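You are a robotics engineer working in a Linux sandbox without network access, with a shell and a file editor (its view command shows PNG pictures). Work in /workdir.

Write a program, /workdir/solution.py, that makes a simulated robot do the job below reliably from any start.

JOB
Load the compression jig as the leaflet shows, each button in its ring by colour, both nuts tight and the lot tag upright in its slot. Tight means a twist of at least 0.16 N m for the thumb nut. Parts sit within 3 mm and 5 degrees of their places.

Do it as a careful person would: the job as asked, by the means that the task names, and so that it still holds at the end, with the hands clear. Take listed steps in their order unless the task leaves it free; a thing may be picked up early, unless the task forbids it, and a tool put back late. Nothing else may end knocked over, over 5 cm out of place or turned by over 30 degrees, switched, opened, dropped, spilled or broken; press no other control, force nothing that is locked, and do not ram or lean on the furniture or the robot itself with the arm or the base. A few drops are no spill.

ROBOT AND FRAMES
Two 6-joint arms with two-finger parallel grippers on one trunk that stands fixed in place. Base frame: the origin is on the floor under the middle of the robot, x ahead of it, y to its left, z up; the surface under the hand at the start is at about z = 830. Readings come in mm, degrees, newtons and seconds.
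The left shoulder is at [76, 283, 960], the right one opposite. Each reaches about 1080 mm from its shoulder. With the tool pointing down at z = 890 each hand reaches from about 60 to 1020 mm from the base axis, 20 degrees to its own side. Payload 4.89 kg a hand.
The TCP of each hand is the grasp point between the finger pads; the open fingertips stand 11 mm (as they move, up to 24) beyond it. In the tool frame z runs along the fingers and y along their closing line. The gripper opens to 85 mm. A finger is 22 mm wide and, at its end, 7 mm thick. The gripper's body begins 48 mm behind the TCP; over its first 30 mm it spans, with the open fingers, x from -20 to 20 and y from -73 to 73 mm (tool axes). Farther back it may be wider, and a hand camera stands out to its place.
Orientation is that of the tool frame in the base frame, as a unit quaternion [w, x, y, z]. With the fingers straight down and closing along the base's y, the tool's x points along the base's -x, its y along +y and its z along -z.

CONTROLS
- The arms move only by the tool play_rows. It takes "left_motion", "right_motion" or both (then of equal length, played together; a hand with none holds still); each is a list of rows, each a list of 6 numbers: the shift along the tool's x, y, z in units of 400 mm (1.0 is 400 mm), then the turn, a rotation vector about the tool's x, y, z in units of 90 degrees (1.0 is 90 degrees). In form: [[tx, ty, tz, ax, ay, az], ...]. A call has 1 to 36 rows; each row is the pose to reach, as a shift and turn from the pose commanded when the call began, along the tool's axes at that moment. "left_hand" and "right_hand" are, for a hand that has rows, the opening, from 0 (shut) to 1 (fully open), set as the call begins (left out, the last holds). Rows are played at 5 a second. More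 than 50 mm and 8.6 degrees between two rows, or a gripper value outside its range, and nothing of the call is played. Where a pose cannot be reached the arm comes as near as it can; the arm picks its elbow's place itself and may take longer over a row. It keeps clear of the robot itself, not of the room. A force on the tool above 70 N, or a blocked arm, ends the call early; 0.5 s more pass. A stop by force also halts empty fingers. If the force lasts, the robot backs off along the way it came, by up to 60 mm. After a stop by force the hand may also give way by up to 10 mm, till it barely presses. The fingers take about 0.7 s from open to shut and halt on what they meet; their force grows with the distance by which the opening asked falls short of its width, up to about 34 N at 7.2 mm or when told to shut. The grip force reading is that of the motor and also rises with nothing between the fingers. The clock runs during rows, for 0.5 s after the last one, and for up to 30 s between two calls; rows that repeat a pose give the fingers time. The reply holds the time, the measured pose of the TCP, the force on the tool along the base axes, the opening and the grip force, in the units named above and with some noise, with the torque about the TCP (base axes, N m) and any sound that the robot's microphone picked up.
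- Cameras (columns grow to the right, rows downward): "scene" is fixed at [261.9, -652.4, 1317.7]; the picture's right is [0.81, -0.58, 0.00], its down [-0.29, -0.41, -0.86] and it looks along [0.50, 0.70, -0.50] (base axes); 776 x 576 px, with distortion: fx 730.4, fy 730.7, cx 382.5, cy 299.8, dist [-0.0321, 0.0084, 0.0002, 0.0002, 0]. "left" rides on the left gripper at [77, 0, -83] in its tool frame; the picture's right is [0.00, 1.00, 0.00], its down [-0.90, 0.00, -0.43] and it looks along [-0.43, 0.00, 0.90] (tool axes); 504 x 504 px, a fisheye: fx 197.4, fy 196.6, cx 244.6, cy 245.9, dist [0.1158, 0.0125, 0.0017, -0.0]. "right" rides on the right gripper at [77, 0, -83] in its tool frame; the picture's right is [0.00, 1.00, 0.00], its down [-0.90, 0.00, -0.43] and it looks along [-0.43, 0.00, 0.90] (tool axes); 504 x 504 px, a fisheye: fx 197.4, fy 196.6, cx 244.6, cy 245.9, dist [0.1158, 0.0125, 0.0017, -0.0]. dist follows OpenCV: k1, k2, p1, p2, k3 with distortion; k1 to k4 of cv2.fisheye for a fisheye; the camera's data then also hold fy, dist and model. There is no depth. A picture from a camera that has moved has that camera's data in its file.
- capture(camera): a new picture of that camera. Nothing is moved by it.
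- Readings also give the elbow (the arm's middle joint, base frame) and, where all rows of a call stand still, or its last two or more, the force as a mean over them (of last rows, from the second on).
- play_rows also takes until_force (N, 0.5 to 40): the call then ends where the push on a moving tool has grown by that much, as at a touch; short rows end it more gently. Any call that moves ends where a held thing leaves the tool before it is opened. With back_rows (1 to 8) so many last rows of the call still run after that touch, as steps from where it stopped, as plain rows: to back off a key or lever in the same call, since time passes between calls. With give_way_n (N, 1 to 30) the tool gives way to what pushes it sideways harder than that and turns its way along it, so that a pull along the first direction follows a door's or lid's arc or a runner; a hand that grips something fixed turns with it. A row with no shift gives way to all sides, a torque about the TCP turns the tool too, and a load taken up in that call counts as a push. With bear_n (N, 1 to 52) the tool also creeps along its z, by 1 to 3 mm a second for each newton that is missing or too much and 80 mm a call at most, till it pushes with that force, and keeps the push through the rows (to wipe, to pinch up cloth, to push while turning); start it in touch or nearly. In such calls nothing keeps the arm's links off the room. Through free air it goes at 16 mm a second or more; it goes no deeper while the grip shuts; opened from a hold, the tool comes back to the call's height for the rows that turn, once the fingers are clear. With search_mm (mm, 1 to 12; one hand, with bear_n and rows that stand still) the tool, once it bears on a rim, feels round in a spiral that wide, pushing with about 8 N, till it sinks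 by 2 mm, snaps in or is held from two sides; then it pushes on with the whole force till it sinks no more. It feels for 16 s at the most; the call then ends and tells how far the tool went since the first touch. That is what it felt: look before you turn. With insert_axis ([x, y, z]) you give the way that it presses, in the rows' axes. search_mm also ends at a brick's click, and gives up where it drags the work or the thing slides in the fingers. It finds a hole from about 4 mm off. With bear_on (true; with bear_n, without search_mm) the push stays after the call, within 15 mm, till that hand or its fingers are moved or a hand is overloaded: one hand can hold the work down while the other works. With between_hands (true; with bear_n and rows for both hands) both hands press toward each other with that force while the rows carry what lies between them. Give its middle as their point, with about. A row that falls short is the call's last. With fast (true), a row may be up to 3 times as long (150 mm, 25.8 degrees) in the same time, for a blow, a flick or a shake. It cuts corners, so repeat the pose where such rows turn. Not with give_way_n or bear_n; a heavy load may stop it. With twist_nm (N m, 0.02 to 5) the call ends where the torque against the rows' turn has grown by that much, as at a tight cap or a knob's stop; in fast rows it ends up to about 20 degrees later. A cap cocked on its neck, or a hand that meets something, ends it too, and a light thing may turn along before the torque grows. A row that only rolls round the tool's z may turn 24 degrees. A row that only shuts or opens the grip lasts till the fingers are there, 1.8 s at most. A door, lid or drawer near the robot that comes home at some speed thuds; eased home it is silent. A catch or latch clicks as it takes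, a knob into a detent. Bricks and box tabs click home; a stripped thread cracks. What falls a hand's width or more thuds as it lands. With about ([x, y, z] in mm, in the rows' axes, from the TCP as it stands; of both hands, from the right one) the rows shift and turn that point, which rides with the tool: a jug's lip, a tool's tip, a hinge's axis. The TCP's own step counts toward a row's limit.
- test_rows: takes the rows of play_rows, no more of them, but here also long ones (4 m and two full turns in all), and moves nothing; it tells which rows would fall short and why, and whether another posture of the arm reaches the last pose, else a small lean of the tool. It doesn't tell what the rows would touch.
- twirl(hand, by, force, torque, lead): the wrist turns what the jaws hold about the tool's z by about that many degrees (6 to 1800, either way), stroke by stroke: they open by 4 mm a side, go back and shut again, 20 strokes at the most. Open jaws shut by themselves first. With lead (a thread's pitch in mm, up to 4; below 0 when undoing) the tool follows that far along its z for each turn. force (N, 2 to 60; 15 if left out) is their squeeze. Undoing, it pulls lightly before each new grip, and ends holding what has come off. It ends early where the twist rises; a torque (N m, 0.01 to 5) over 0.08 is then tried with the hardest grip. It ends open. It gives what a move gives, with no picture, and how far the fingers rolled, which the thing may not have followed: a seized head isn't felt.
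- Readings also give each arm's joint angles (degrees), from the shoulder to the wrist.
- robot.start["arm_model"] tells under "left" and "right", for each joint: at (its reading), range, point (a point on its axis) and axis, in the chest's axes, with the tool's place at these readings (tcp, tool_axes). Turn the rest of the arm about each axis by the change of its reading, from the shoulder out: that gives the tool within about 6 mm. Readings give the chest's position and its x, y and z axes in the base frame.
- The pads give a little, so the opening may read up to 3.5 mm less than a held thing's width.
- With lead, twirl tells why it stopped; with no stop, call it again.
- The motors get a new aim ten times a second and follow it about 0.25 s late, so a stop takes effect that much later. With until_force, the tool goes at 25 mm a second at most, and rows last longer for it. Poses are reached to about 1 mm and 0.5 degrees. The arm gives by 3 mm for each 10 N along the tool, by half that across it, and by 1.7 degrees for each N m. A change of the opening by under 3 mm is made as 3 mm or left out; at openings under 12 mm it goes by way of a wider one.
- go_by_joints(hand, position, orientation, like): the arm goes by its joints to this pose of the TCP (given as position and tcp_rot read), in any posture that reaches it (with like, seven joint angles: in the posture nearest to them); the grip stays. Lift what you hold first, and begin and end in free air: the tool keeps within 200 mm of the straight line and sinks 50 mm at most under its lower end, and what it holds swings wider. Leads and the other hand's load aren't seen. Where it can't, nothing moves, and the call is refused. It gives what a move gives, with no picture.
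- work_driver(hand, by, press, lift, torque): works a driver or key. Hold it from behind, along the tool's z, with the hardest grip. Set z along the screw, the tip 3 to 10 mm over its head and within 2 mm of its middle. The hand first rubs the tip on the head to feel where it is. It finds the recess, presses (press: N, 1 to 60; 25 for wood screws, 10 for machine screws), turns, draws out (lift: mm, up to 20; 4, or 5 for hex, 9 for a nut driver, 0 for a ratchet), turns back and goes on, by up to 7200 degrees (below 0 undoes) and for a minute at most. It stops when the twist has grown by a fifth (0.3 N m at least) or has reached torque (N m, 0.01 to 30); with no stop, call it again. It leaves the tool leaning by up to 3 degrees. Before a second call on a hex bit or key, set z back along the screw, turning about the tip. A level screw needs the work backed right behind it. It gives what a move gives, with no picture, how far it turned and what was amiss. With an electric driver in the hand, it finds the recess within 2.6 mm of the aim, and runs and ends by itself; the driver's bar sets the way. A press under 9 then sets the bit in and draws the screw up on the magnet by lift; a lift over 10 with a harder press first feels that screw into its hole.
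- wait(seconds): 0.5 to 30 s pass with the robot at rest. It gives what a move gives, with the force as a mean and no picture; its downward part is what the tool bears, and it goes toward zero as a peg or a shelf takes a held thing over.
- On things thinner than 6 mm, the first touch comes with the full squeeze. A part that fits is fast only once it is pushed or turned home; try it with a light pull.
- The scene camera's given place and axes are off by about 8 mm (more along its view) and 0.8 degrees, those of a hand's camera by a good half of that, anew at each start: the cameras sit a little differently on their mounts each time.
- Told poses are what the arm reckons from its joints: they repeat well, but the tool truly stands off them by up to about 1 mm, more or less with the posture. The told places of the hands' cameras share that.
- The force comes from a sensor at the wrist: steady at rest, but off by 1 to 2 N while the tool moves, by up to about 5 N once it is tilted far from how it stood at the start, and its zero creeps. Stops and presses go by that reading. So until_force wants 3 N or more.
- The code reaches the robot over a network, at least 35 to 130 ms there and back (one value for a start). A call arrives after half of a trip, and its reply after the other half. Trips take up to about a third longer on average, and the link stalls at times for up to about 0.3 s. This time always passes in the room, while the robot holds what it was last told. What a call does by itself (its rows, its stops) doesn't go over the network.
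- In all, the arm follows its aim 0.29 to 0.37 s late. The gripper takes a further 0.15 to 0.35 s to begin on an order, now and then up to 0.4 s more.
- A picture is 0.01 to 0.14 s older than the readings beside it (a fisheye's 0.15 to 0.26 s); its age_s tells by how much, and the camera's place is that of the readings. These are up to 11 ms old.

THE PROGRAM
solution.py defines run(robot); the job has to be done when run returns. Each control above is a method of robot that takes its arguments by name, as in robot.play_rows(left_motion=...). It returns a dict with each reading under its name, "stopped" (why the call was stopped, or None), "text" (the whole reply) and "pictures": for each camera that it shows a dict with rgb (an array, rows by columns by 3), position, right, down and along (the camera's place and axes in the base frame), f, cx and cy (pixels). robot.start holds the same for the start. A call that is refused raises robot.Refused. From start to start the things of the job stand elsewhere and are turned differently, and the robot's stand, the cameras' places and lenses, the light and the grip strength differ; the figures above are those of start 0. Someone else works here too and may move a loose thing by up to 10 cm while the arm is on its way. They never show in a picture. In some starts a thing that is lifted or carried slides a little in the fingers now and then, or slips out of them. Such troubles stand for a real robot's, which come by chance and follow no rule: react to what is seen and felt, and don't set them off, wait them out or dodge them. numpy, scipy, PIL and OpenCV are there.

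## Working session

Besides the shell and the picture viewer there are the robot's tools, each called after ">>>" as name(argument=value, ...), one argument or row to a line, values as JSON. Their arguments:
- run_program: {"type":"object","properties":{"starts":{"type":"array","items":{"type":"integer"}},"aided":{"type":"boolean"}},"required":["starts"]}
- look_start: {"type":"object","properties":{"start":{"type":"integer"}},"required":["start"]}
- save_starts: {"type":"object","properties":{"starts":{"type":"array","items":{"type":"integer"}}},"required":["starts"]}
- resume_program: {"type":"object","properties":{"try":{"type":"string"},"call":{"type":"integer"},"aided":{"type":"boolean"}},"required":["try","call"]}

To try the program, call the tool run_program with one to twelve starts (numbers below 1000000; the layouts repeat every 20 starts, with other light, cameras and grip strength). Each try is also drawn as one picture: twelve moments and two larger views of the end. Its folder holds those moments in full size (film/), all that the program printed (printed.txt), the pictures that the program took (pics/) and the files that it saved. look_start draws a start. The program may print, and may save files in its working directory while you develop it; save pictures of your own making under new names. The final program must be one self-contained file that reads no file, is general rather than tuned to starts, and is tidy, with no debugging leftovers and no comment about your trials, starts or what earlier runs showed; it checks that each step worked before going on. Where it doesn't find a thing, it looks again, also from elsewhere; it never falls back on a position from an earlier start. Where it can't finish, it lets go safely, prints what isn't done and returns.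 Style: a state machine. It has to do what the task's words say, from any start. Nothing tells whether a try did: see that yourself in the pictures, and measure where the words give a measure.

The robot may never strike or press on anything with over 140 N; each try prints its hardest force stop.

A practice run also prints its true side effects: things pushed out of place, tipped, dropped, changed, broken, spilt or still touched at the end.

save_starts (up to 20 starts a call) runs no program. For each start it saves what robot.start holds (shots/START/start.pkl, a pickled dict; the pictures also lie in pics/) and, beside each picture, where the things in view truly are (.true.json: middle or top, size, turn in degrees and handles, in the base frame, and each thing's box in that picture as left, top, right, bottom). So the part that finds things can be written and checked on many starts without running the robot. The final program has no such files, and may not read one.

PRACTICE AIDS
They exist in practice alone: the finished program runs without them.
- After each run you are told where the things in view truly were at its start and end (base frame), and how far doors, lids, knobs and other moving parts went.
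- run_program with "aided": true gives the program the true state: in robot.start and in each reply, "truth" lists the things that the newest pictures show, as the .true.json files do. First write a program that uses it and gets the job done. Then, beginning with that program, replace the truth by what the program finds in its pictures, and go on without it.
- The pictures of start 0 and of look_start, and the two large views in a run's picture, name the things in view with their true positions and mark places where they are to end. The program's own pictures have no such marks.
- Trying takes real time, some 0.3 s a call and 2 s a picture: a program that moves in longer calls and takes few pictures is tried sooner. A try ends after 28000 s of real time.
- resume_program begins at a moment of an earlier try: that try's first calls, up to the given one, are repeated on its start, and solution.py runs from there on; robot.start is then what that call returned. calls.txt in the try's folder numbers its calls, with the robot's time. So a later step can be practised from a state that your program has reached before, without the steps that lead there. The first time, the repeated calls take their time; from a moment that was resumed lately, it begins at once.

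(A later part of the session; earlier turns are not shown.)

View /workdir/dev/a.png

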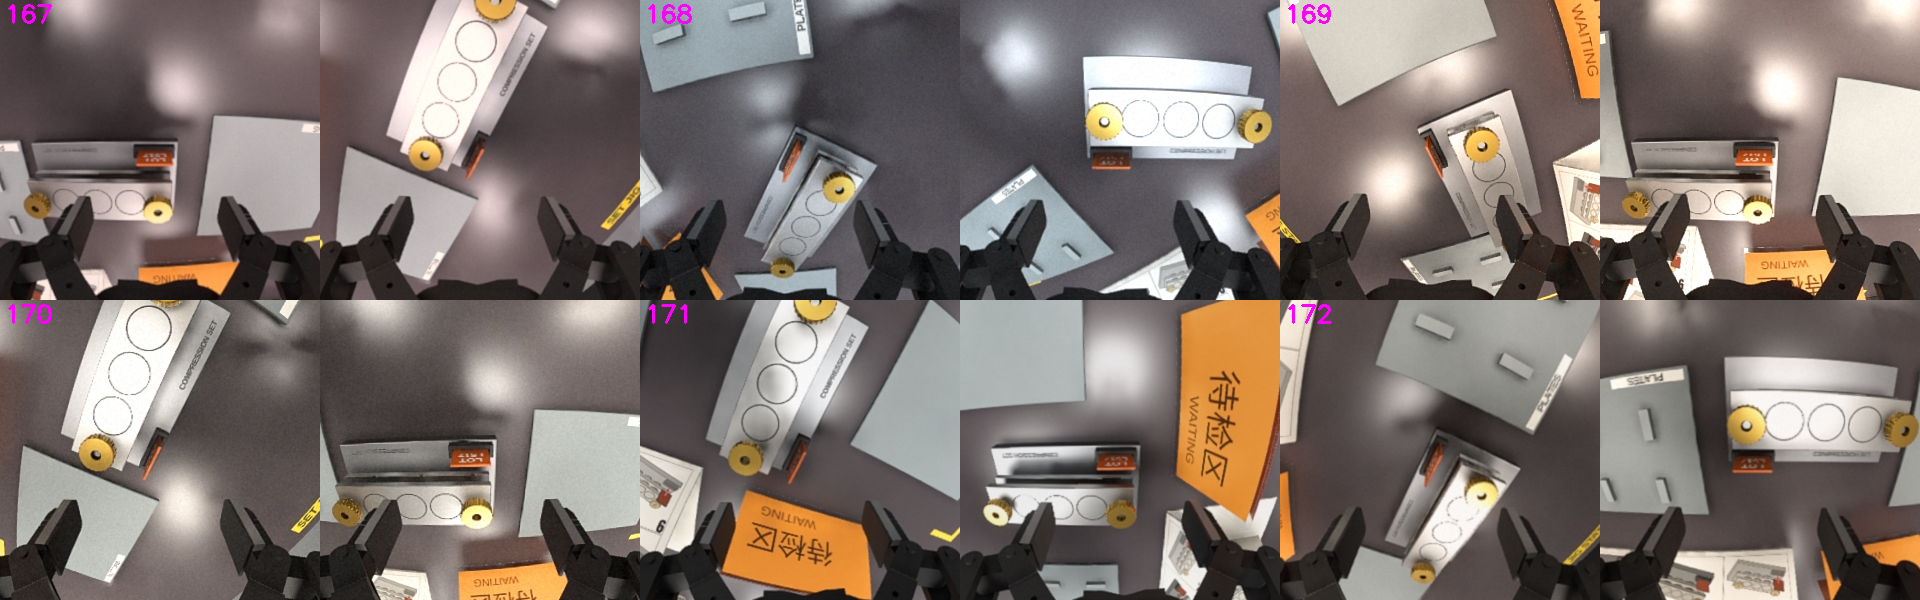

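View /workdir/dev/b.png

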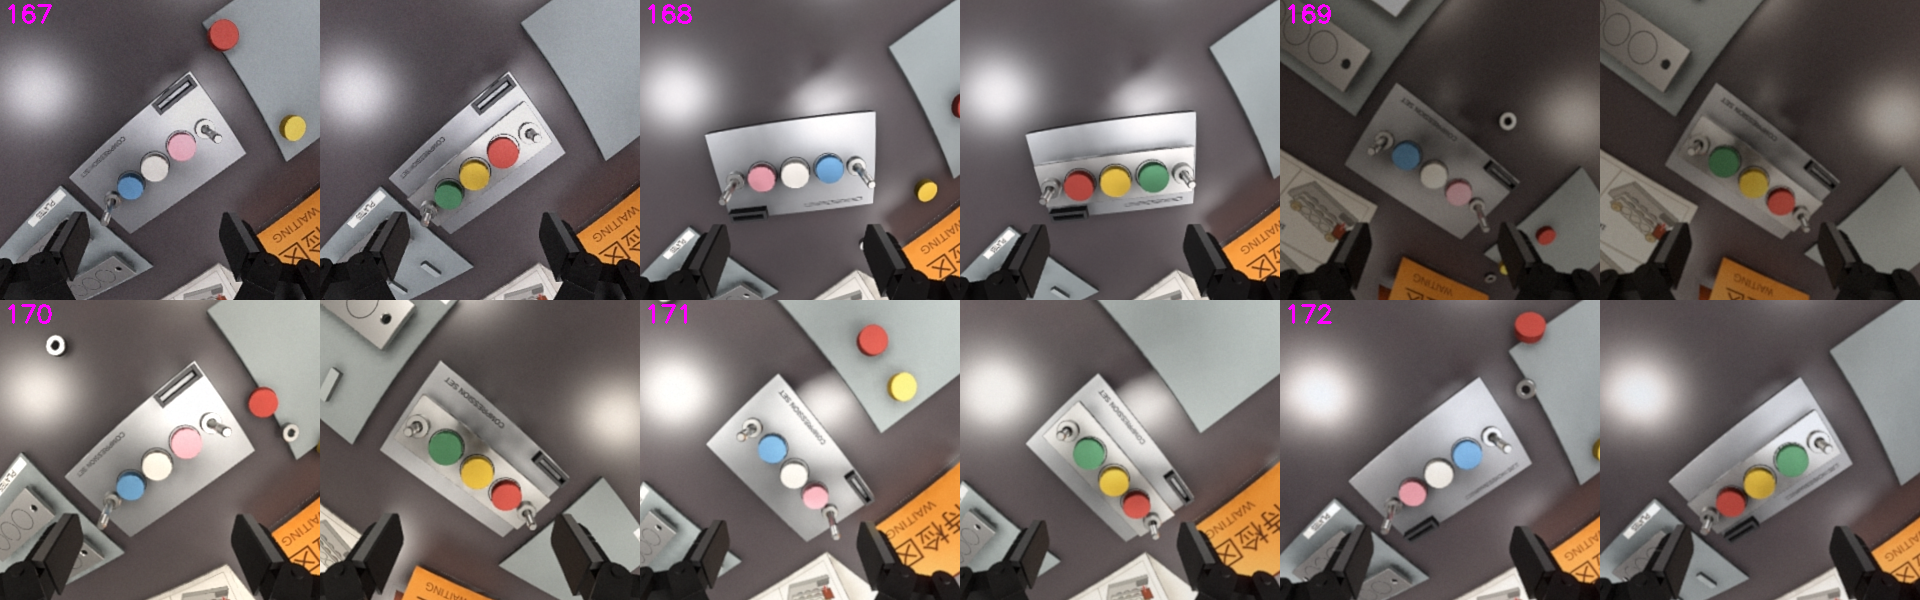

